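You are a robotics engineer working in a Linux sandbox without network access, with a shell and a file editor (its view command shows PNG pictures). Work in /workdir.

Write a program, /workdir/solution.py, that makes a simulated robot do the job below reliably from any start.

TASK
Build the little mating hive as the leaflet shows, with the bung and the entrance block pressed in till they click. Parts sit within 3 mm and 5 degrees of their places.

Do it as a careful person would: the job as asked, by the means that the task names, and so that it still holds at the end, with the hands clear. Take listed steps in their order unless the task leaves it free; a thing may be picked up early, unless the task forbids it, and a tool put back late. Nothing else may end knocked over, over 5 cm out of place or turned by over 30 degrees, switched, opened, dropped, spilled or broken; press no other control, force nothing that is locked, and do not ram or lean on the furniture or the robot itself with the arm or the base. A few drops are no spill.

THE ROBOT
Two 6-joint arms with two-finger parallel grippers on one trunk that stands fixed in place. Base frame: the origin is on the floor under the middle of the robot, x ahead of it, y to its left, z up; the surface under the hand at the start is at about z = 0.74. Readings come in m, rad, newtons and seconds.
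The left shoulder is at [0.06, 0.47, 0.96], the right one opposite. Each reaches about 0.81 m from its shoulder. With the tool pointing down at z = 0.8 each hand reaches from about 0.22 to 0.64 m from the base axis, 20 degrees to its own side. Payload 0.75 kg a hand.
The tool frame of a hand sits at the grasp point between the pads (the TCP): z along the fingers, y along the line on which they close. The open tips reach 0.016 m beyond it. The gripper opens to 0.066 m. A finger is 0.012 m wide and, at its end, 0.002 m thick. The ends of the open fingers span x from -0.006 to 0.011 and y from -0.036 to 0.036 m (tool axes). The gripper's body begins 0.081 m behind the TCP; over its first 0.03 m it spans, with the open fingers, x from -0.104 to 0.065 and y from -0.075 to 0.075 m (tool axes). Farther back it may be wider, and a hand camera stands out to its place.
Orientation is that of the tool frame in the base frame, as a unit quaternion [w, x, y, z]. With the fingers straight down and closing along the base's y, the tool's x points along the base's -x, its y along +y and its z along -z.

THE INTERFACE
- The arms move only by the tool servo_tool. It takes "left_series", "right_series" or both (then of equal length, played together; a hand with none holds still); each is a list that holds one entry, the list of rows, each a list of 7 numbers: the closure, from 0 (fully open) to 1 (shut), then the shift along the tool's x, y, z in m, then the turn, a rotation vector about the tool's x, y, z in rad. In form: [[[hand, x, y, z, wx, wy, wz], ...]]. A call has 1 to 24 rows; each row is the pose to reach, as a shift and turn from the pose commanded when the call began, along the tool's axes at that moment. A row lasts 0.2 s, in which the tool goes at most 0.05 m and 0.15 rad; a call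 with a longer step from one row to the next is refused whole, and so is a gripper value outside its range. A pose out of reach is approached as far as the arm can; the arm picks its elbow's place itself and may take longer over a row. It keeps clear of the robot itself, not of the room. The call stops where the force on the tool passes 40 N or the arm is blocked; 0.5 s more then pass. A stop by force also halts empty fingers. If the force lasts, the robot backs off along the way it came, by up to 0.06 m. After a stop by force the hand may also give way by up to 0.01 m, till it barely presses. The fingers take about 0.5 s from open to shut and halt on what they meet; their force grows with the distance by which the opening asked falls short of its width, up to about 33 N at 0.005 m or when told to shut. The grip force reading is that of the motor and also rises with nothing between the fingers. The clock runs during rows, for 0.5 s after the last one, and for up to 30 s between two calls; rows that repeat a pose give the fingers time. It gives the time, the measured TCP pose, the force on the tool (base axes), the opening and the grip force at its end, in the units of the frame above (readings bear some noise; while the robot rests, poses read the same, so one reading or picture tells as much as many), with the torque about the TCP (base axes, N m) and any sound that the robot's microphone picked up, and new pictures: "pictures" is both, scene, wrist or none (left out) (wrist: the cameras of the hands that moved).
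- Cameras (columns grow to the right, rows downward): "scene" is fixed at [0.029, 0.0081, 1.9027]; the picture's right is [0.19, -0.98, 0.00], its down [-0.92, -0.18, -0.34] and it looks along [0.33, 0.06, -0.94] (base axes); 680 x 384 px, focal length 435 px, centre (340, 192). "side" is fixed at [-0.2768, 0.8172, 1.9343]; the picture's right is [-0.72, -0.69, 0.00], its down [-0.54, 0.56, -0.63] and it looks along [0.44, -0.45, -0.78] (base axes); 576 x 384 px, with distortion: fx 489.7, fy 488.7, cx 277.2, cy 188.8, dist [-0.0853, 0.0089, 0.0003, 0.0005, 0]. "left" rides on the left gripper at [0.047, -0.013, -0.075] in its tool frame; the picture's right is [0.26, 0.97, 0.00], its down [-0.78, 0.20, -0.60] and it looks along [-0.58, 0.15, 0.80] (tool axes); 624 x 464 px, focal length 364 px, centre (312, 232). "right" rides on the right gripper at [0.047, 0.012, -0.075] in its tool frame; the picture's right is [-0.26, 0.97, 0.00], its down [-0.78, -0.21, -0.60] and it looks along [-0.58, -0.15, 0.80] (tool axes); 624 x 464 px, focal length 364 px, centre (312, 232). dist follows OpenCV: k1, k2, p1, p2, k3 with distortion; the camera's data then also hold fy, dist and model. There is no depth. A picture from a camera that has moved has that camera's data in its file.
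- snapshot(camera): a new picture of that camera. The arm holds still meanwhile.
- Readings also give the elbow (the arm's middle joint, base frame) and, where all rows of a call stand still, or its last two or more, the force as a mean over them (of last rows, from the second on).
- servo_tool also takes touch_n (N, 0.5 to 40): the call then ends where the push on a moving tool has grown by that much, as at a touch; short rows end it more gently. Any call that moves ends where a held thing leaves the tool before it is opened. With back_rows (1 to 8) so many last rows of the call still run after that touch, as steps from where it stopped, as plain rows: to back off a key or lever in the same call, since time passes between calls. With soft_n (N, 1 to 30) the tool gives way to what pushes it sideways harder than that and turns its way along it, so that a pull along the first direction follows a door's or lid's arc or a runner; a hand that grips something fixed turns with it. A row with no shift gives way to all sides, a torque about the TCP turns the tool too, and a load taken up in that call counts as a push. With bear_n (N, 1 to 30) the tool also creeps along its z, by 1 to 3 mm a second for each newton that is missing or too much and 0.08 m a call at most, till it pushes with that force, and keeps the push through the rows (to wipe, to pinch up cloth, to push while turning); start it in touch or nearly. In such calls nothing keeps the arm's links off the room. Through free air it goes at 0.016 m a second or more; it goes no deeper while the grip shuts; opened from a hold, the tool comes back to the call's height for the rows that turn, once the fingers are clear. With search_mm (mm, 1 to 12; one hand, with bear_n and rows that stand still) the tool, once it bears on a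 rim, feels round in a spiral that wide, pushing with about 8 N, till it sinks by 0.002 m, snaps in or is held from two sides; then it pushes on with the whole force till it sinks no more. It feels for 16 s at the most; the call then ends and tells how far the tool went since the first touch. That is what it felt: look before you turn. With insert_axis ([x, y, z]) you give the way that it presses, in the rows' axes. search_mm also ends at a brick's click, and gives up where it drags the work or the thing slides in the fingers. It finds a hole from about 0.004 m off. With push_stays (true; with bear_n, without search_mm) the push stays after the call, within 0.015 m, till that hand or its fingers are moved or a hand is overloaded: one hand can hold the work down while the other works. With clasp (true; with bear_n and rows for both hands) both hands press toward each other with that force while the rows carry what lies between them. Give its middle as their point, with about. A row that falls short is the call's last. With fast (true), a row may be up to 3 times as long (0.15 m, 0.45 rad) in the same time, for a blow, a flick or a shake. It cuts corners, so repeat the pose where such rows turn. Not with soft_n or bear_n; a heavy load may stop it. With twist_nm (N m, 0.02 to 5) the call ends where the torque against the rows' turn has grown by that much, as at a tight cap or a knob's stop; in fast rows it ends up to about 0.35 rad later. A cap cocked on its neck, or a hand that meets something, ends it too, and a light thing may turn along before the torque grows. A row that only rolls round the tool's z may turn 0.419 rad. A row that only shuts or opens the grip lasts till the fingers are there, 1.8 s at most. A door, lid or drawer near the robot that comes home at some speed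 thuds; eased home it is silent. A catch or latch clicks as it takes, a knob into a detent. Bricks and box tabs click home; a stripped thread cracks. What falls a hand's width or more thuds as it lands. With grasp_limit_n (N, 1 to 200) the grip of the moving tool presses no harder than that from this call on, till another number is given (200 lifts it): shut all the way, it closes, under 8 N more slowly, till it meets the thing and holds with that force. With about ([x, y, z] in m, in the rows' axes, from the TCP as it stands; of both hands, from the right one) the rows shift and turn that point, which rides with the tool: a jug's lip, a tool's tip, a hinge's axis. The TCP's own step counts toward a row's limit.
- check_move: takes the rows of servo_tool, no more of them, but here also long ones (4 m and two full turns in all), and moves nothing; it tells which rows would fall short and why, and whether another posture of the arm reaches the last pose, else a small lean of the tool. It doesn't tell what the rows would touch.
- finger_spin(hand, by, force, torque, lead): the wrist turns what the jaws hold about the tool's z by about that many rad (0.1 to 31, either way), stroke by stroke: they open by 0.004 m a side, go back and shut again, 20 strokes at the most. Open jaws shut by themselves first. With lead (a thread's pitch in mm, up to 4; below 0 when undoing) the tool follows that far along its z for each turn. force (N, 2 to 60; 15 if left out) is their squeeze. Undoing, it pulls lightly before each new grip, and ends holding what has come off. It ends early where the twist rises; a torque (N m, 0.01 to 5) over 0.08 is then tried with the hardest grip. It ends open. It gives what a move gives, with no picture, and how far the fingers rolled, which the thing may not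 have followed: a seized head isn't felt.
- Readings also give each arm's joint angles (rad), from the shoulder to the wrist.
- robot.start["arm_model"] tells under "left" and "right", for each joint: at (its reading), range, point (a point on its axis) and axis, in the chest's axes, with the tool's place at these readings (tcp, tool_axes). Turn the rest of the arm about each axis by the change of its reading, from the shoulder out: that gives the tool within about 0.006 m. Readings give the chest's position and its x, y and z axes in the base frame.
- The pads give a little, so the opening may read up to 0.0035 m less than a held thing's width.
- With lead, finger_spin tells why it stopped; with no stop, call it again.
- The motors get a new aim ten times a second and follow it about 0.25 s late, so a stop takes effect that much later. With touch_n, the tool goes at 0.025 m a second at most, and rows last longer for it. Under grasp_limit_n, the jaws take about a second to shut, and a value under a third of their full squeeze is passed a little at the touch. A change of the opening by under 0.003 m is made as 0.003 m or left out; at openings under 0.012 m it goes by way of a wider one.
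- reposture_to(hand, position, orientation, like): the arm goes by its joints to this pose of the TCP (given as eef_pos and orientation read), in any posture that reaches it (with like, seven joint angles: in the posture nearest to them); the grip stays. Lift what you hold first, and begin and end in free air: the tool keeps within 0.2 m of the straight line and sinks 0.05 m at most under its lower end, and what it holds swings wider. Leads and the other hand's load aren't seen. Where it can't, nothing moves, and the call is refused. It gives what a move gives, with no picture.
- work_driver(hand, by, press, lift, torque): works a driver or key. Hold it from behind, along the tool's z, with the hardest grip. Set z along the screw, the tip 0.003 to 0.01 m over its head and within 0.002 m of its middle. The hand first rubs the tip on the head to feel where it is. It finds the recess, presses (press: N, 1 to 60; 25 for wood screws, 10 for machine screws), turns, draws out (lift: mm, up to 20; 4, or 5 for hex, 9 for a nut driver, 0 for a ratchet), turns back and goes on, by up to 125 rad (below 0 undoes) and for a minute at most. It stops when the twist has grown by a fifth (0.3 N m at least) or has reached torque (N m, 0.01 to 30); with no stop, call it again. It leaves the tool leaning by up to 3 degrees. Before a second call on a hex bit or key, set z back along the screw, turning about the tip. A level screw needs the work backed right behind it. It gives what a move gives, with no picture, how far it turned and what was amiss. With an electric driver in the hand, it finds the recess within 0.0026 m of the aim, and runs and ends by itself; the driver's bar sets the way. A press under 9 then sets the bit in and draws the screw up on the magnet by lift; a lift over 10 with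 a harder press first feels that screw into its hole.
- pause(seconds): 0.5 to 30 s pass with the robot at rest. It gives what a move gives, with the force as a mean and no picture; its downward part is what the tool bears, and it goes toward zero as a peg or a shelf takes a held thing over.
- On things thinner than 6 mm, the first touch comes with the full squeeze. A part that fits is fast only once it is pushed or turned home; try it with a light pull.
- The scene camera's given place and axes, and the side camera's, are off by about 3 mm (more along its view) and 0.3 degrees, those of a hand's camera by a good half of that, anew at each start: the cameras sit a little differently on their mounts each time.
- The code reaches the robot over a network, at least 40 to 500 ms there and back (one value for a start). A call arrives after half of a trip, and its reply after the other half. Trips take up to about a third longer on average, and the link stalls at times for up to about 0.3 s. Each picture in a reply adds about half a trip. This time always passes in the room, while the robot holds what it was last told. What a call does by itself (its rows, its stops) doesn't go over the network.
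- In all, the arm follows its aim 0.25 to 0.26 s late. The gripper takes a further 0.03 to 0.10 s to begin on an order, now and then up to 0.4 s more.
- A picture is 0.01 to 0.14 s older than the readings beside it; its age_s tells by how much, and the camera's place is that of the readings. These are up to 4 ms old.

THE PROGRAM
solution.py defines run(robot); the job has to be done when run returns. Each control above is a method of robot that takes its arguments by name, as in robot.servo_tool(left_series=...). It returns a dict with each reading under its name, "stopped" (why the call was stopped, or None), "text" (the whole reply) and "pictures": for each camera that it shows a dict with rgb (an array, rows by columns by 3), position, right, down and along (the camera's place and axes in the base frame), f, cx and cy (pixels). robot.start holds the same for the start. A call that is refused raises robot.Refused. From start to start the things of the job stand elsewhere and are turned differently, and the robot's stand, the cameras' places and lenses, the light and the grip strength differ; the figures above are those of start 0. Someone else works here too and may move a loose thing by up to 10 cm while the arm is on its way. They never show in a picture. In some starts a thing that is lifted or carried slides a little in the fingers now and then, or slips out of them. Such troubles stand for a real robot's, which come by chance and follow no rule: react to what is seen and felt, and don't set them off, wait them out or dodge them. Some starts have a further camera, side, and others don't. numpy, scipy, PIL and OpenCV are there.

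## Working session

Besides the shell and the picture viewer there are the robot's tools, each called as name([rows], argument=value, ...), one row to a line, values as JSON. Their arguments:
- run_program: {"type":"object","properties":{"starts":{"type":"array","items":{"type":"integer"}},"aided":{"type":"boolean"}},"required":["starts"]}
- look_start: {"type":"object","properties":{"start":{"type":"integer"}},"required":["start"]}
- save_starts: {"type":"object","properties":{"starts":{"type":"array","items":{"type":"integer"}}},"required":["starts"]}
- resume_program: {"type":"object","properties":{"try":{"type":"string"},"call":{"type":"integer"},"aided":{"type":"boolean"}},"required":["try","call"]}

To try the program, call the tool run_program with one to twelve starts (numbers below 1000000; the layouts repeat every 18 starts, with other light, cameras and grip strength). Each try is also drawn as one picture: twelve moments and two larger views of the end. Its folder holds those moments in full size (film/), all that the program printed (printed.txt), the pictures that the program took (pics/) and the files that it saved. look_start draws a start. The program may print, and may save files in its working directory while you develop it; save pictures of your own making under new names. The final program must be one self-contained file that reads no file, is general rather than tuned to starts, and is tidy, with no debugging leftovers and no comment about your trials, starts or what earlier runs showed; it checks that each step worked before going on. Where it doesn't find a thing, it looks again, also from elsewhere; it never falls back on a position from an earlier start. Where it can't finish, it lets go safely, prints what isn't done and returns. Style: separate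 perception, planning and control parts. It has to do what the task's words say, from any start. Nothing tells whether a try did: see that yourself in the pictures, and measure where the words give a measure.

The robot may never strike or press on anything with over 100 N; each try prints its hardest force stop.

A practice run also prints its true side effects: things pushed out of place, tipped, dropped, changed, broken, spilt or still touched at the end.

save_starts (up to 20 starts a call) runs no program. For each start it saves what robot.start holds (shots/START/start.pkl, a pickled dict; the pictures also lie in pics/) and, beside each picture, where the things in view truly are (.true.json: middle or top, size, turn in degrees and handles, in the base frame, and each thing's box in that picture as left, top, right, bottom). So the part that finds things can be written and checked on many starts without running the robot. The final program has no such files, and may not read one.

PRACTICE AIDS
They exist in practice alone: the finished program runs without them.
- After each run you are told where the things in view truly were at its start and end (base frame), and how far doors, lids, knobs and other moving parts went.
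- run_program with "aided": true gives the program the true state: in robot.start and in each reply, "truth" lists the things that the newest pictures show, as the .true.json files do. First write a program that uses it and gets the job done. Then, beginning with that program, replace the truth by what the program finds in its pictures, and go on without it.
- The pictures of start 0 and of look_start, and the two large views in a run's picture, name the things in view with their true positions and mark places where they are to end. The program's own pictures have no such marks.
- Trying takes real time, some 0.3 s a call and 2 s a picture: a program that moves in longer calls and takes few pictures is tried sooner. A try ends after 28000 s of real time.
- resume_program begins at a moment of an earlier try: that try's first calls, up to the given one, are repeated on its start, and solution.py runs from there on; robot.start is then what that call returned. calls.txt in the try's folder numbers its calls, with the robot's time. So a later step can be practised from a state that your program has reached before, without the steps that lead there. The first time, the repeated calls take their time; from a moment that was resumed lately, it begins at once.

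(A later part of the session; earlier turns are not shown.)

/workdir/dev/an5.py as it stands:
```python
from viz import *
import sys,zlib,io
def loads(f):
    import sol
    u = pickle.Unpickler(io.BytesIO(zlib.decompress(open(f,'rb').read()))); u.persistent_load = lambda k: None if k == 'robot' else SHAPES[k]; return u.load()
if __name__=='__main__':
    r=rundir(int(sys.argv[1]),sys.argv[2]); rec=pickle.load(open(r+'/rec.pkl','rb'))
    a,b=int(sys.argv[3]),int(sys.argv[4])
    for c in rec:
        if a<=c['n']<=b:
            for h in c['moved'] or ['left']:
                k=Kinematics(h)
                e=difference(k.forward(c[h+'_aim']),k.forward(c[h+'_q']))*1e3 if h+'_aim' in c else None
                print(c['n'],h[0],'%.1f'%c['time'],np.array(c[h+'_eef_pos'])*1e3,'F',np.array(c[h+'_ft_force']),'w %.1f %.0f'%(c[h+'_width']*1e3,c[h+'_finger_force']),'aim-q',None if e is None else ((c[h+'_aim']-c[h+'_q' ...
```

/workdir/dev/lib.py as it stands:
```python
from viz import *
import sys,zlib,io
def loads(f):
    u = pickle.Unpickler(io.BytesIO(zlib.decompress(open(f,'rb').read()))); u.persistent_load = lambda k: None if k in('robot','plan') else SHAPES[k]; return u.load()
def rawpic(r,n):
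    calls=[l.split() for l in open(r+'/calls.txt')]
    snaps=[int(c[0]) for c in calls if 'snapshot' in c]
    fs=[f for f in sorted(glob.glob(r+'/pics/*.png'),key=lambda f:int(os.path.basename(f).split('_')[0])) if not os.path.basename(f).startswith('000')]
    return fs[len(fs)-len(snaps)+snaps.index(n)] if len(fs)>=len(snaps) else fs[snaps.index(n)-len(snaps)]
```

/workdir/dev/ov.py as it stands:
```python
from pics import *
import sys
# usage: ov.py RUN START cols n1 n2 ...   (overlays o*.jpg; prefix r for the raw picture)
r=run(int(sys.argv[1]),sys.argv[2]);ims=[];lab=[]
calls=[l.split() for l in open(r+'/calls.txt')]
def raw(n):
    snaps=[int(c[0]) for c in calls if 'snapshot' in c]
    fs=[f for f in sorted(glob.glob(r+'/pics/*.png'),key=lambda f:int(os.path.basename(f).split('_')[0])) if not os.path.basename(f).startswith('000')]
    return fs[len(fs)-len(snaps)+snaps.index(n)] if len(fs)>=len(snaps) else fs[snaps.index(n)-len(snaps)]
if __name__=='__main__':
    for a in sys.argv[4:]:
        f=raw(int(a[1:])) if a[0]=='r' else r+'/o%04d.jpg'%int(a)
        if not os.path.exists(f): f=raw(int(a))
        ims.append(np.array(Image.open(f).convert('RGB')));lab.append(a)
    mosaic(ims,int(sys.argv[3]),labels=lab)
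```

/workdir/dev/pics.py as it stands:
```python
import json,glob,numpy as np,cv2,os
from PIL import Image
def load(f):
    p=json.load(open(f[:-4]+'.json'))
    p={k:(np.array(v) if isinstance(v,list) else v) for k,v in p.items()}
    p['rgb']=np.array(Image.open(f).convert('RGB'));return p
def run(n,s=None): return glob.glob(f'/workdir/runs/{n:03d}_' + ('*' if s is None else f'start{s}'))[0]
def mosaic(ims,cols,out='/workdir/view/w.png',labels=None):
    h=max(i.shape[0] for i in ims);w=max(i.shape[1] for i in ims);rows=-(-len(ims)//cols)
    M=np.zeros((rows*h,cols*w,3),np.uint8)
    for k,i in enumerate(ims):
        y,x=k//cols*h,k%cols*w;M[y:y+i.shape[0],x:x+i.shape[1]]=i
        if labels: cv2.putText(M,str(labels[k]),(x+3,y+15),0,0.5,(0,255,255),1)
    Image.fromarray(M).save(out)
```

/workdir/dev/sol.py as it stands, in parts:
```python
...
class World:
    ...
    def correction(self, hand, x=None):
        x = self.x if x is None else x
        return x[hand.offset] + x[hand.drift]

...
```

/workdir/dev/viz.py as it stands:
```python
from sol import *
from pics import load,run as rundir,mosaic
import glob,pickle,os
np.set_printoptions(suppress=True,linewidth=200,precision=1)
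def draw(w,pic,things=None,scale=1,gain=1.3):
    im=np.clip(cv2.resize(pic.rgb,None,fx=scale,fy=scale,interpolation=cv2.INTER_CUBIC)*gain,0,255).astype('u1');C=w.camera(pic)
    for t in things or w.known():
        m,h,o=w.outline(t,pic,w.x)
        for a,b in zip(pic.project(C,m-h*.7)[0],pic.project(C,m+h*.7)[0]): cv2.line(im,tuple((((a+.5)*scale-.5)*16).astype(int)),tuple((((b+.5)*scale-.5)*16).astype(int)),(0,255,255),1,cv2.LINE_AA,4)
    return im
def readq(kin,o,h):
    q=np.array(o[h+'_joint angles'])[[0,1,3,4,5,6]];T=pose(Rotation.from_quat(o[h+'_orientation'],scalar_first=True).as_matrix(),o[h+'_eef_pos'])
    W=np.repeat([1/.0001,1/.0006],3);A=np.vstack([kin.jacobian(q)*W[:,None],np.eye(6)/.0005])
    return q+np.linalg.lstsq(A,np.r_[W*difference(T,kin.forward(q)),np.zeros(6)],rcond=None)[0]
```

View /workdir/view/w.png

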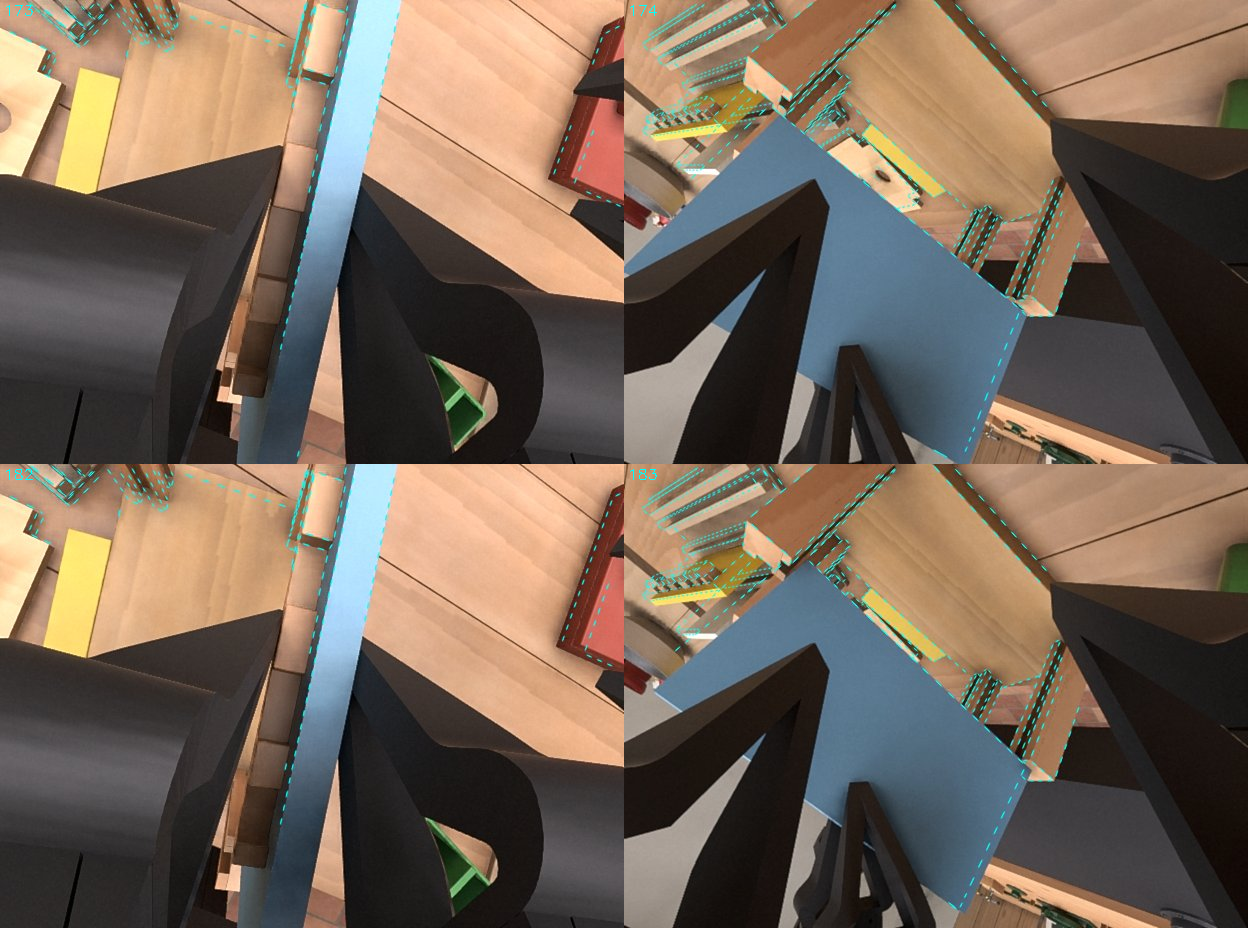

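```bash
cd /workdir/dev; python ov.py 24 33 3 116 122 126 127 134 135; sed -n '1,/STATION/p' ../runs/024_start33/log.txt | grep -v "close err" | cut -c1-130 | sed 's/  */ /g' | tail -42
```

```text
46 92s fit bung [46] 0.86 chi 1/5 bu0.86x32 
46 92s set_down left bung
49 101s fit bung [49] 0.85 chi 0/5 bu0.85x32 
55 109s glance floor 0.61 ~4/1, rack 0.59 ~0/0, holder 0.63 ~3/0, feeder 0.58 ~0/-0, crown 0.64 ~0/0, roof 0.82 ~0/0
55 109s drag
58 120s fit floor [58] 0.91 chi 9/6 fl0.91x349 
60 122s fit floor [60] 0.93 chi 8/6 fl0.93x345 
71 142s s-fit floor [71] 0.94 chi 4/6 fl0.94x447 =182
71 142s s-fit floor [71] 0.94 chi 3/6 fl0.94x446 =182
71 142s s-FAIL floor [71] 0.25 chi 6/6 fl0.25x381 =0
71 142s s-FAIL floor [71] 0.33 chi 8/6 fl0.33x390 =0
71 142s s-FAIL floor [71] 0.27 chi 6/6 fl0.27x208 =0
71 142s s-FAIL floor [71] 0.24 chi 8/6 fl0.24x288 =0
72 142s glance holder 0.58 ~3/0, feeder 0.58 ~0/-0, roof 0.80 ~0/0
72 142s drag
75 152s fit floor [75] 0.94 chi 3/6 fl0.94x133 
85 170s s-FAIL floor [85] 0.44 chi 8/6 fl0.44x313 =0
85 170s s-fit floor [85] 0.91 chi 1/6 fl0.91x308 =121
85 170s s-FAIL floor [85] 0.32 chi 8/6 fl0.32x309 =0
85 170s s-FAIL floor [85] 0.37 chi 12/6 fl0.37x301 =0
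85 170s s-FAIL floor [85] 0.29 chi 11/6 fl0.29x287 =0
85 170s s-FAIL floor [85] 0.24 chi 15/6 fl0.24x228 =0
86 170s glance holder 0.58 ~3/0, feeder 0.58 ~0/-0, roof 0.80 ~0/0
86 170s drag
88 178s fit floor [88] 0.91 chi 1/6 fl0.91x348 
98 196s s-fit floor [98] 0.96 chi 0/6 fl0.96x380 =160
98 196s s-FAIL floor [98] 0.34 chi 6/6 fl0.34x405 =0
98 196s s-FAIL floor [98] 0.50 chi 9/6 fl0.50x385 =0
98 196s s-FAIL floor [98] 0.18 chi 5/6 fl0.18x395 =0
98 196s s-FAIL floor [98] 0.25 chi 5/6 fl0.25x214 =0
98 196s s-FAIL floor [98] 0.20 chi 7/6 fl0.20x286 =0
99 196s glance holder 0.58 ~3/0, feeder 0.58 ~0/-0, roof 0.80 ~0/0
99 196s drag
101 202s fit floor [101] 0.94 chi 1/6 fl0.94x205 
110 215s s-fit floor [110] 0.93 chi 3/6 fl0.93x322 =126
110 215s s-FAIL floor [110] 0.31 chi 5/6 fl0.31x299 =0
110 215s s-fit floor [110] 0.93 chi 4/6 fl0.93x322 =126
110 215s s-FAIL floor [110] 0.24 chi 7/6 fl0.24x287 =0
110 215s s-FAIL floor [110] 0.18 chi 9/6 fl0.18x282 =0
110 215s s-FAIL floor [110] 0.29 chi 9/6 fl0.29x299 =0
111 215s glance holder 0.63 ~3/0, feeder 0.57 ~0/-0, roof 0.81 ~0/0
111 215s STATION 359 102 -165 1.4
```

View /workdir/view/w.png

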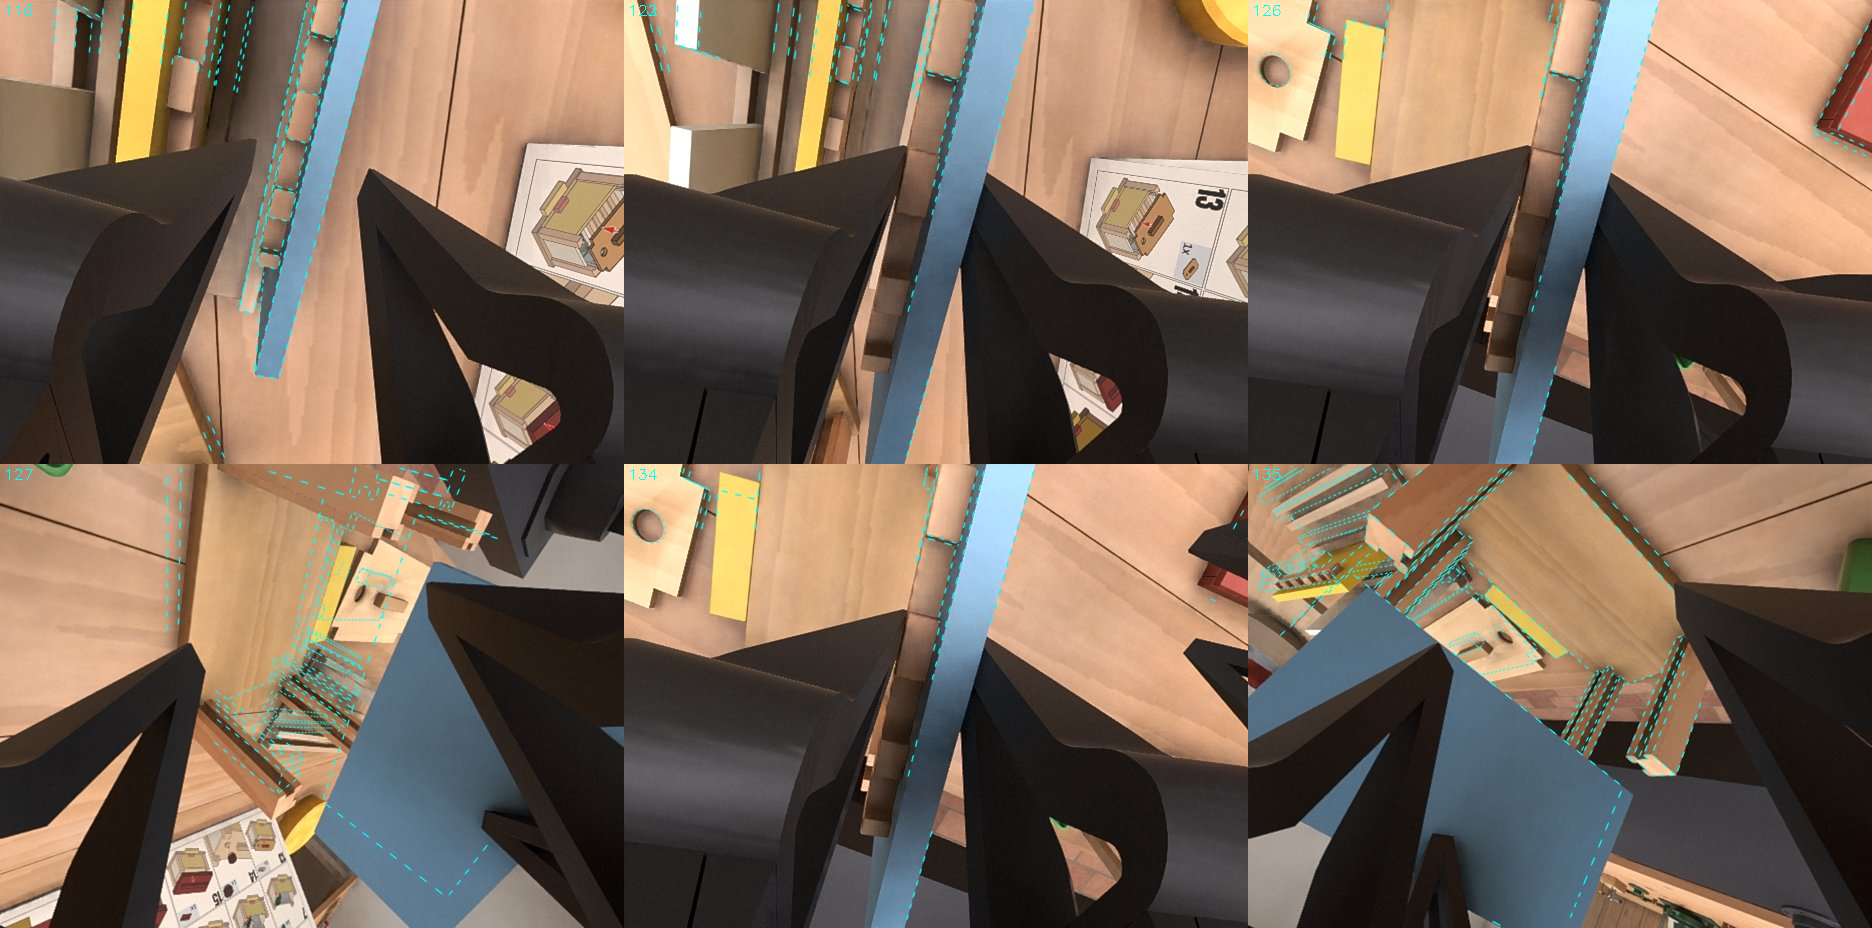

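```bash
cd /workdir; sed -n '/STATION/,$p' runs/024_start26/log.txt | grep -v "s-FAIL" | cut -c1-150 | sed 's/  */ /g' | head -64
```

```text
155 308s STATION 392 121 -174 1.3
155 308s CHECKPOINT back wall
155 308s build back wall
156 308s glance rack 0.53 ~3/-0, holder 0.59 ~0/-0, block 0.69 ~6/-0, roof 0.80 ~0/0
156 308s sight back wall left
158 318s fit back wall [158] 0.96 chi 5/23 ba0.95x147 ra0.96x70 le1.00x28 ri1.00x18 fr1.00x71 
158 318s pick left back wall
160 322s fit back wall [160] 0.95 chi 7/14 ba0.93x150 ra0.95x47 fr0.99x23 
162 324s fit back wall [162] 0.95 chi 3/14 ba0.96x144 ra0.87x50 
167 331s close err [ -0.4 -0.4 1.1 -200.4 -0.3 3.4] lean 20 pad [ 4. -4. 77.] q [ 16 95 84 -37 115 -152] width 19.5
171 336s fit back wall [171] 0.88 chi 2/6 ba0.88x54 
171 336s held moved [ -0.5 -0.2 2.2 -7.7 -66.1 6.1] w 16.4
176 348s FAIL floor [175, 176] 0.50 chi 25/11 fl0.50x400 
176 348s det floor 0.21 ~1/-2
176 348s TROUBLE in build the hive is not seen
176 348s CHECKPOINT recover
176 348s recover
179 354s CHECKPOINT back wall
179 354s build back wall
183 360s FAIL floor [182, 183] 0.58 chi 8/11 fl0.58x339 
183 360s det floor 0.31 ~6/-4
183 360s TROUBLE in build the hive is not seen
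183 360s CHECKPOINT recover
183 360s recover
192 388s glance floor 0.58 ~5/0, rack 0.55 ~6/-1, holder 0.61 ~0/-0, block 0.68 ~6/-0, feeder 0.72 ~4/178, crown 0.60 ~0/3, bung 0.83 ~5/68, roof 0.
192 388s sight floor
195 399s FAIL floor [195] 0.36 chi 7/6 fl0.36x382 
195 399s det floor 0.40 @416 131 178
197 404s FAIL floor [197] 0.34 chi 10/6 fl0.34x300 
197 404s s-fit floor [197] 0.86 chi 9/6 fl0.86x277 =88
197 404s CHECKPOINT back wall
197 404s build back wall
202 416s fit floor [201, 202] 0.85 chi 6/9 fl0.85x209 
202 416s fit back wall [201, 202] 0.80 chi 10/10 ba0.80x95 
202 416s held moved [ -0. 0.5 0.1 -20.4 25.9 -17.9] w 16.4
202 416s offset [ -9. -1.4 141.8 0.5 -5.9 24.2]
202 416s offer 0.124 0.008
205 419s fit floor [204, 205] 0.78 chi 6/9 fl0.78x184 
205 419s fit back wall [204, 205] 0.80 chi 2/9 ba0.80x100 
205 419s offset [ -0.9 -0.4 131.8 5.7 -8.6 12.4]
214 428s fit floor [213, 214] 0.79 chi 5/9 fl0.79x174 
214 428s fit back wall [213, 214] 0.77 chi 6/9 ba0.77x101 
214 428s held moved [ 0.1 0. -0.1 -3.6 33.5 -1.1] w 16.4
214 428s offset [ -3.4 -0.4 119.5 6.5 38.4 3.4]
214 428s offer 0.124 0.008
217 431s fit floor [216, 217] 0.75 chi 1/9 fl0.75x192 
217 431s fit back wall [216, 217] 0.79 chi 2/9 ba0.79x102 
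217 431s offset [ 0.4 -0. 132.7 -3.1 1.9 1. ]
226 439s fit floor [225, 226] 0.72 chi 1/8 fl0.72x172 
226 439s fit back wall [225, 226] 0.77 chi 6/10 ba0.77x105 
226 439s held moved [ 0. 0. 0.3 5.6 36.7 -0.7] w 16.4
226 439s offset [ -3.5 1.2 119.5 -5.3 43. 2.1]
226 439s offer 0.124 0.008
229 442s fit floor [228, 229] 0.81 chi 3/8 fl0.81x175 
229 442s fit back wall [228, 229] 0.78 chi 12/10 ba0.78x101 
229 442s offset [ -2.1 1.9 137.7 6.3 9.1 1.3]
238 451s fit floor [237, 238] 0.74 chi 2/7 fl0.74x169 
238 451s fit back wall [237, 238] 0.83 chi 21/10 ba0.83x107 
238 451s held moved [-0. -0.1 0.4 11.7 47.7 1.9] w 16.4
238 451s offset [ -3.9 0.5 119.6 -11.9 53.1 -2.1]
238 451s offer 0.124 0.008
241 453s fit floor [240, 241] 0.82 chi 7/7 fl0.82x167 
241 453s fit back wall [240, 241] 0.85 chi 19/10 ba0.85x103 
241 453s offset [ -1.9 1. 134. 4.2 10.1 -1.4]
```

```bash
cd /workdir; sed -n '/STATION/,$p' runs/024_start25/log.txt | grep -v "s-FAIL" | cut -c1-150 | sed 's/  */ /g' | head -64
```

```text
85 152s STATION 400 163 -164 0.9
85 152s CHECKPOINT back wall
85 152s build back wall
86 152s glance rack 0.56 ~0/-0, holder 0.63 ~0/2, block 0.80 ~3/0, feeder 0.60 ~0/-0, roof 0.82 ~4/-0
86 152s sight back wall left
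88 160s fit back wall [88] 0.99 chi 4/23 ba0.98x147 ra1.00x72 le1.00x20 ri1.00x34 fr1.00x72 
88 160s pick left back wall
90 163s fit back wall [90] 0.98 chi 12/12 ba0.97x141 ra1.00x28 fr1.00x23 
92 164s fit back wall [92] 0.99 chi 2/11 ba0.99x133 ra1.00x29 fr0.99x24 
96 169s close err [ -0.1 3.9 -5.4 -386.1 -3.8 -0.8] lean 0 pad [ 4. -4. 77.] q [ 20 95 81 -3 99 -149] width 24.1
100 174s fit back wall [100] 0.86 chi 5/6 ba0.86x54 
100 174s held moved [ -0.4 -0.2 4.2 -34.8 -69.2 11.3] w 16.2
105 185s FAIL floor [104, 105] 0.38 chi 10/7 fl0.38x307 
105 185s det floor 0.26 @344 149 -168
105 185s TROUBLE in build the hive is not seen
105 185s CHECKPOINT recover
105 185s recover
108 190s CHECKPOINT back wall
108 190s build back wall
112 194s FAIL floor [111, 112] 0.43 chi 7/7 fl0.43x218 
112 194s det floor 0.27 @359 149 -165
112 194s TROUBLE in build the hive is not seen
112 194s CHECKPOINT recover
112 194s recover
120 212s glance floor 0.60 ~2/1, rack 0.54 @680 350 -102, rack 0.26 @662 353 -102, holder 0.65 ~3/0, block 0.77 ~3/0, feeder 0.60 ~0/-0, crown 0.61 
120 212s !! MOVED rack 645 357 -98 -> 680 350 -102
120 212s sight floor
123 222s FAIL floor [123] 0.43 chi 9/6 fl0.43x379 
123 222s det floor 0.38 @404 182 -172
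125 227s FAIL floor [125] 0.39 chi 4/6 fl0.39x265 
125 227s det floor 0.38 @374 182 -172
127 232s FAIL floor [127] 0.53 chi 13/6 fl0.53x308 
127 232s det floor 0.36 @353 218 -176
127 232s hunt floor
130 240s det floor 0.60 ~2/1
130 240s sight floor
133 249s FAIL floor [133] 0.65 chi 17/6 fl0.65x381 
133 249s det floor 0.38 @401 179 -174
135 253s FAIL floor [135] 0.40 chi 4/6 fl0.40x244 
135 253s det floor 0.39 @377 182 -172
137 258s FAIL floor [137] 0.34 chi 9/6 fl0.34x324 
137 258s det floor 0.35 @353 221 -178
137 258s det floor 0.60 @398 161 -163
137 258s sight floor
139 263s FAIL floor [139] 0.36 chi 3/6 fl0.36x256 
139 263s det floor 0.38 @365 188 -172
141 267s FAIL floor [141] 0.45 chi 21/6 fl0.45x276 
141 267s det floor 0.34 @395 179 -172
143 273s FAIL floor [143] 0.22 chi 5/6 fl0.22x321 
143 273s det floor 0.34 @401 185 -172
147 284s det floor 0.17 @386 149 -136
147 284s det floor 0.17 @386 149 -136
149 290s det floor 0.18 @443 197 45
149 290s det floor 0.21 @605 -28 172
152 298s det floor 0.08 @437 224 161
152 298s det floor 0.15 @545 659 -178
154 303s det floor 0.09 @407 26 61
154 303s det floor 0.19 @398 -133 -5
154 303s TROUBLE in hunt the floor cannot be found
154 303s CHECKPOINT back wall
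154 303s build back wall
159 318s FAIL floor [158, 159] 0.44 chi 18/9 fl0.44x196 
159 318s det floor 0.22 @353 149 -165
159 318s TROUBLE in build the hive is not seen
```

```bash
cd /workdir; sed -n '/STATION/,$p' runs/024_start31/log.txt | grep -v "s-FAIL" | cut -c1-150 | sed 's/  */ /g' | head -44
```

```text
278 457s STATION 421 144 -179 2.4
278 457s CHECKPOINT back wall
278 457s build back wall
279 457s glance rack 0.58 ~3/-0, holder 0.71 ~0/-0, feeder 0.61 ~11/175, bung 0.88 ~7/-165, roof 0.82 ~0/0
279 457s sight back wall left
281 463s fit back wall [281] 0.97 chi 7/22 ba0.96x128 ra0.96x61 le0.98x23 fr0.97x85 
281 463s pick left back wall
284 470s fit back wall [284] 0.82 chi 16/16 ba0.89x143 ra0.77x117 fr0.75x88 
287 474s close err [ -0.1 -2.8 -2.5 297.1 1.1 -2.8] lean 10 pad [ 4. -4. 77.] q [ 29 91 89 -22 107 174] width 22.8
291 478s fit back wall [291] 0.87 chi 4/6 ba0.87x45 
291 478s held moved [ 1.6 -0.1 4.8 -7. 54.2 -0.1] w 16.3
296 489s FAIL floor [295, 296] 0.50 chi 10/11 fl0.50x388 
296 489s s-fit floor [295, 296] 0.74 chi 14/12 fl0.74x390 =96
296 489s FAIL back wall [295, 296] 0.66 chi 7/10 ba0.66x86 
296 489s fit back wall [295, 296] 0.66 chi 7/10 ba0.66x86 
296 489s offset [ 4.5 -9.1 154.4 -7.8 21.6 7.7]
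296 489s offer 0.124 0.008
299 492s fit floor [298, 299] 0.76 chi 3/10 fl0.76x281 
299 492s FAIL back wall [298, 299] 0.65 chi 9/10 ba0.65x92 
299 492s fit back wall [298, 299] 0.65 chi 9/10 ba0.65x92 
299 492s offset [ 2.4 1.5 132.7 -5.7 0.9 3.8]
308 499s fit floor [307, 308] 0.73 chi 7/10 fl0.73x213 
308 499s fit back wall [307, 308] 0.73 chi 10/10 ba0.73x92 
308 499s held moved [ 0.1 0. 0.5 6.4 -31.2 -4. ] w 16.3
308 499s offset [ -4.4 4.7 121.3 15.9 38.1 3. ]
308 499s offer 0.124 0.008
311 501s fit floor [310, 311] 0.78 chi 1/10 fl0.78x276 
311 501s fit back wall [310, 311] 0.76 chi 22/10 ba0.76x89 
311 501s offset [ -2.2 1.9 134. 3.3 5. 1.8]
320 507s fit floor [319, 320] 0.72 chi 2/10 fl0.72x205 
320 507s fit back wall [319, 320] 0.70 chi 14/10 ba0.70x91 
320 507s held moved [ 0.1 0.1 0.2 2.3 -55.6 -2.7] w 16.3
320 507s offset [ -3.5 2.3 119. 6.3 55.2 2. ]
320 507s offer 0.124 0.008
323 510s fit floor [322, 323] 0.84 chi 2/10 fl0.84x260 
323 510s FAIL back wall [322, 323] 0.69 chi 5/10 ba0.69x91 
323 510s s-fit back wall [322, 323] 0.73 chi 3/10 ba0.73x88 =18
323 510s s-fit back wall [322, 323] 0.75 chi 14/10 ba0.75x90 =20
323 510s offset [ -2.3 1.3 131.5 0.9 18.3 -1.8]
331 516s fit floor [330, 331] 0.75 chi 5/10 fl0.75x185 
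331 516s FAIL back wall [330, 331] 0.60 chi 18/10 ba0.60x90 
331 516s s-fit back wall [330, 331] 0.75 chi 5/10 ba0.75x92 =21
331 516s s-fit back wall [330, 331] 0.74 chi 2/10 ba0.74x93 =21
331 516s held moved [ 0.2 0.1 -0. 4. -97.7 -1.4] w 16.3
```

```bash
cd /workdir/dev; cat > t_off.py <<'E'
from lib import *
for r in sorted(glob.glob('/workdir/runs/02[3-9]_*'))+sorted(glob.glob('/workdir/runs/0[3-9]*_*')):
    fs=sorted(glob.glob(r+'/ck*.pkl'))
    if not fs: continue
    n,job,tag=loads(fs[-1]); w=job.world
    print(os.path.basename(r),*[f'{h.name[0]} {np.round(w.correction(h)*1e3).astype(int)} m{np.round(w.x[h.mount]*1e3,1)}' for h in w.hands.values()])
E
python t_off.py; python ov.py 24 25 3 123 125 127 133 135 137
```

```text
023_start0 l [  2   1   0  -3   2 -48] m[1.3 1.7 0.7 0.5 0.8 0.8] r [ -3 -10  12   6  -4 -21] m[-1.7  1.  -1.1  1.  -2.8 -2.1]
023_start4 l [ -1   0  -9 -15   4  -6] m[-1.3 -2.1 -2.9 -2.8  2.4  1.7] r [ -3  -8   9  24 -27   0] m[-2.1  0.2 -0.9  0.4  0.  -2.3]
024_start23 l [ 18  -5  -1 -34 -30 -22] m[ 2.4  0.7  2.1  0.3 -3.8 -3.9] r [-13   0   2  -2  18 -24] m[ 0.4  0.7 -2.3 -0.4 -0.6 -0.8]
024_start25 l [ 17   1   2 -62   5  38] m[-1.1  0.6 -1.9 -0.5 -2.2 -1.7] r [  26    5    6 -118   -3  -23] m[ 0.4 -1.5 -0.9 -0.5 -2.6 -2.3]
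024_start26 l [ 11  -3   8 -34  31  28] m[-0.8  1.4 -0.2  3.8 -1.4 -1. ] r [ 38   6  -9 -83 -14  -7] m[-0.5 -1.   2.4 -1.9 -2.9 -2.1]
024_start27 l [  9   4  -3 -37  -1  53] m[ 1.  -1.5 -4.5  2.4  1.1  0.8] r [ 31   7 -11 -73 -15  -6] m[-0.5  1.4  2.2  0.2  1.6  1.4]
024_start31 l [ 24   8 -13 -63  31  22] m[-0.3 -1.   0.6  3.2  0.3  0.1] r [ 27   0   3 -59 -13 -80] m[-0.5 -1.  -2.7  2.3  0.1 -0.5]
024_start33 l [ -6   6  -7 -35  22 -14] m[ 1.7 -0.5  0.   2.1  1.1  0.7] r [ 50   4 -10 -85 -32  12] m[ 0.6 -1.6  2.  -0.1  3.   2. ]
```

View /workdir/view/w.png

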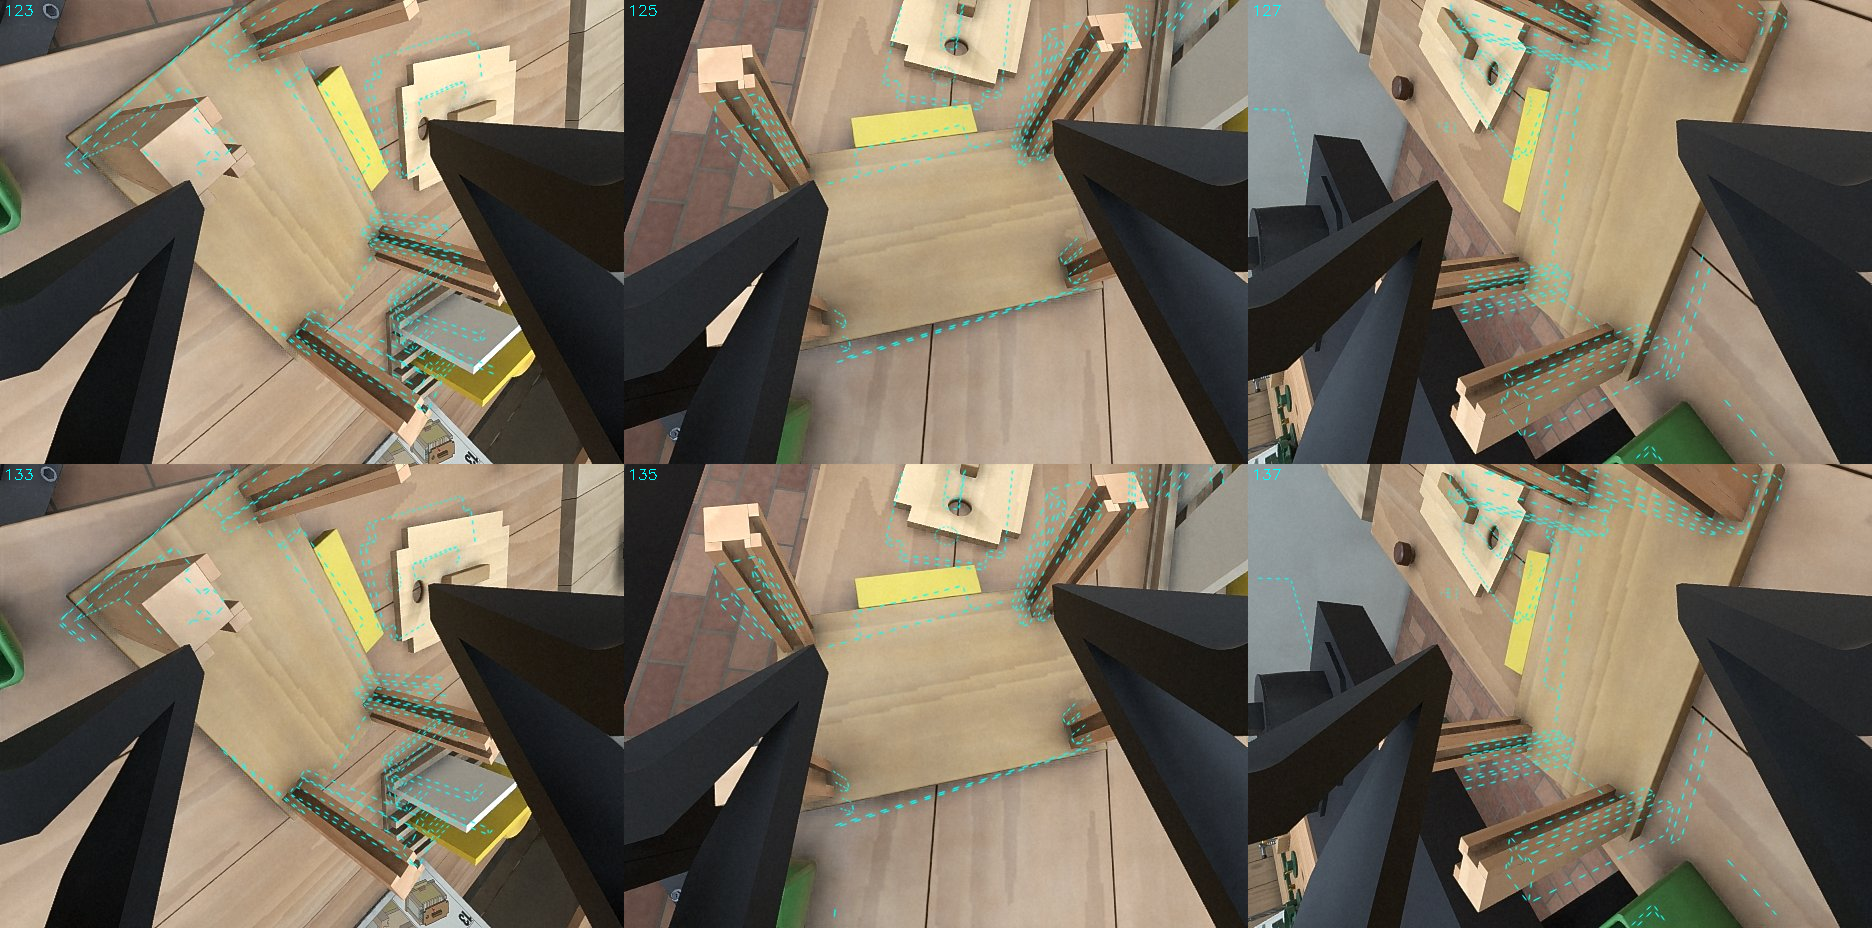

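```bash
cd /workdir/dev; grep -n -B14 -A22 "held thing left" ../runs/024_start23/log.txt | grep -v s-FAIL | cut -c1-200 | sed 's/  */ /g' | head -44; N=$(grep "held thing left" ../runs/024_start23/log.txt | head -1 | cut -d' ' -f1); python an5.py 24 23 $((N-7)) $((N+2)) | cut -c1-220;  python an5.py 24 25 91 100 | cut -c1-220
```

```text
127-178 332s fit right wall [177, 178] 0.97 chi 1/8 ri0.97x61 
128-178 332s offset [ -1.1 0.3 115.2 0.5 4. -3.7]
129-179 338s release
130-184 342s fit right wall [183, 184] 0.89 chi 11/19 ri1.00x51 fl0.86x298 ba0.91x62 le1.00x21 
131-184 342s DONE right wall [-0. 0.1 0. ] misfit 0.07 hive 417 167 -156
132-184 342s CHECKPOINT front wall
133-184 342s build front wall
134-185 342s glance rack 0.54 ~10/0, block 0.73 ~13/7, crown 0.53 ~12/1, roof 0.84 ~0/-0
135-185 342s sight front wall left
136-187 349s fit front wall [187] 0.90 chi 8/9 fr0.87x67 ra0.91x217 
137-187 349s pick left front wall
138-190 358s fit front wall [190] 0.97 chi 4/10 fr0.96x135 ra0.97x165 
139-192 360s fit front wall [192] 0.94 chi 4/9 fr0.90x129 ra0.97x159 
140-195 365s close err [ 1.4 -3.1 -3.4 215.2 -1. -0.8] lean 10 pad [ 4. 4. 77.] q [ 14 88 94 18 111 156] width 19.6
141:198 370s !! ['stopped in row 5 (left hand): the held thing left the tool; the commanded pose is now the measured one'] ('left', [0.6397, 0.3589, 0.9192], [-20.7, 3.2, -4.7], 0.0)
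142:198 370s TROUBLE in pick stopped in row 5 (left hand): the held thing left the tool; the commanded pose is now the measured one
143-198 370s CHECKPOINT recover
144-198 370s recover
145-201 375s CHECKPOINT front wall
146-201 375s build front wall
147-201 375s find_fallen front wall
148-201 375s sight front wall
149-204 382s FAIL front wall [204] 0.40 chi 33/12 fr0.42x87 ra0.40x347 
150-204 382s FAIL rack [204] 0.53 chi 59/12 ra0.58x325 fr0.41x104 
152-204 382s det rack 0.33 ~3/179
154-206 388s FAIL front wall [206] 0.28 chi 2/11 fr0.50x40 ra0.23x234 
155-206 388s FAIL rack [206] 0.28 chi 2/12 ra0.23x237 fr0.53x40 
157-206 388s det rack 0.25 @608 347 79
158-208 393s FAIL front wall [208] 0.33 chi 7/12 fr0.40x50 ra0.32x223 
159-208 393s FAIL rack [208] 0.33 chi 5/12 ra0.31x227 fr0.40x49 
161-208 393s det rack 0.28 @638 326 -102
162-208 393s hunt front wall
163-211 404s det front wall 0.45 @560 335 85
164-211 404s sight front wall
191 l 359.6 [639.8 370.1 874.5] F [18.1 -2.2 -5. ] w 30.9 0 aim-q [  0 -53  26  -5 -24  -5] [-1 -1  1  1  1 -1]  
193 l 361.6 [643.  366.7 866.2] F [-3.4  1.3  4.4] w 30.9 0 aim-q [  5  -2  23  -5 -28   0] [ 1  1  1  1 -1 -1]  
194 l 363.3 [649.3 360.2 836.2] F [-23.    3.2   2.5] w 30.9 0 aim-q [  2  -1   7  -4 -23   0] [ 1  1 -1  1 -1  1]  
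195 l 365.4 [650.  359.1 836.4] F [-8.6  1.5  4. ] w 19.6 8 aim-q [  2  -2   9  -8 -20  -2] [ 1  1 -1  1 -1  1] {'grasp_limit_n': 10} 
196 l 367.1 [648.3 358.6 854.5] F [ 2.3 -0.8 -8.9] w 16.8 5 aim-q [  2 -56  11  -7 -25   3] [ 1 -1 -1 -1  1  1]  
197 l 368.4 [650.1 358.  858.5] F [-2.7  0.3 -8.9] w 16.3 26 aim-q [  2 -53  18  -8 -24   3] [ 1 -1 -1 -1  1  1] {'grasp_limit_n': 200} 
198 l 370.5 [639.7 358.9 919.2] F [-20.7   3.2  -4.7] w 0.0 20 aim-q [0 0 0 0 0 0] [ 1 -1 -1 -1  1  1]  stopped in row 5 (left hand): the held thing left the tool; the commanded pose is now the measured one
199 r 371.8 [257.8  32.2 982.4] F [-2.8 -2.5 -2.1] w 66.0 0 aim-q [  0 -13   2  17  -7 -10] [ 1 -1  1 -1  1  1]  
200 l 373.1 [640.1 358.9 919.5] F [-16.6   1.9  -3.9] w 0.0 21 aim-q [ 0 -1  3 -1 -1  0] [ 1 -1 -1 -1  1  1] {'grasp_limit_n': 200} 
91 l 164.2 [678.3 344.5 878.3] F [-0.3  0.3 -7.8] w 30.7 0 aim-q [  2 -62  16 -10 -37   0] [-1 -1 -1  1  1 -1]  
93 l 165.4 [684.4 342.7 869.6] F [-25.5   4.5   0.4] w 30.7 0 aim-q [  0 -18  17  -6 -43  -7] [-1  1 -1  1 -1 -1]  
94 l 167.0 [694.7 341.4 841.8] F [-27.3   4.8   1.5] w 30.7 0 aim-q [ -1 -12   6  -6 -39  -1] [-1  1 -1  1 -1 -1]  
95 l 167.8 [695.7 341.9 841.9] F [-14.1   2.4   2.4] w 30.7 0 aim-q [  0 -10   4 -11 -31   8] [-1  1 -1  1  1  1]  
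96 l 169.3 [696.8 342.3 842.1] F [12.6 -2.2  7.4] w 24.1 9 aim-q [  1 -11   5  -9 -28   5] [-1  1 -1  1  1  1] {'grasp_limit_n': 10} 
97 l 170.7 [696.7 341.9 858.2] F [-4.2  0.1 -9.2] w 21.1 7 aim-q [  1 -74  24 -13 -43   2] [-1 -1 -1  1  1 -1]  
98 l 171.6 [698.9 342.9 864.1] F [ 6.6 -1.1 -6.9] w 16.2 31 aim-q [  2 -71  36  -8 -49   0] [-1 -1 -1  1  1 -1] {'grasp_limit_n': 200} 
99 l 173.9 [669.6 347.6 945.7] F [28.  -4.5 -0.6] w 16.2 31 aim-q [  9 -71  41 -17 -39   8] [ 1 -1  1 -1  1  1]  
```

```bash
cd /workdir/dev; python - <<'E'
from lib import *
from PIL import Image
a=rundir(24,23);b=rundir(24,25)
fs=[rawpic(a,192),rawpic(a,204),rawpic(a,211),rawpic(b,92),rawpic(b,100),rawpic(b,120)]
mosaic([np.array(Image.open(f).convert('RGB')) for f in fs],3,labels=[192,204,211,92,100,120])
E
```

```text
(no output)
```

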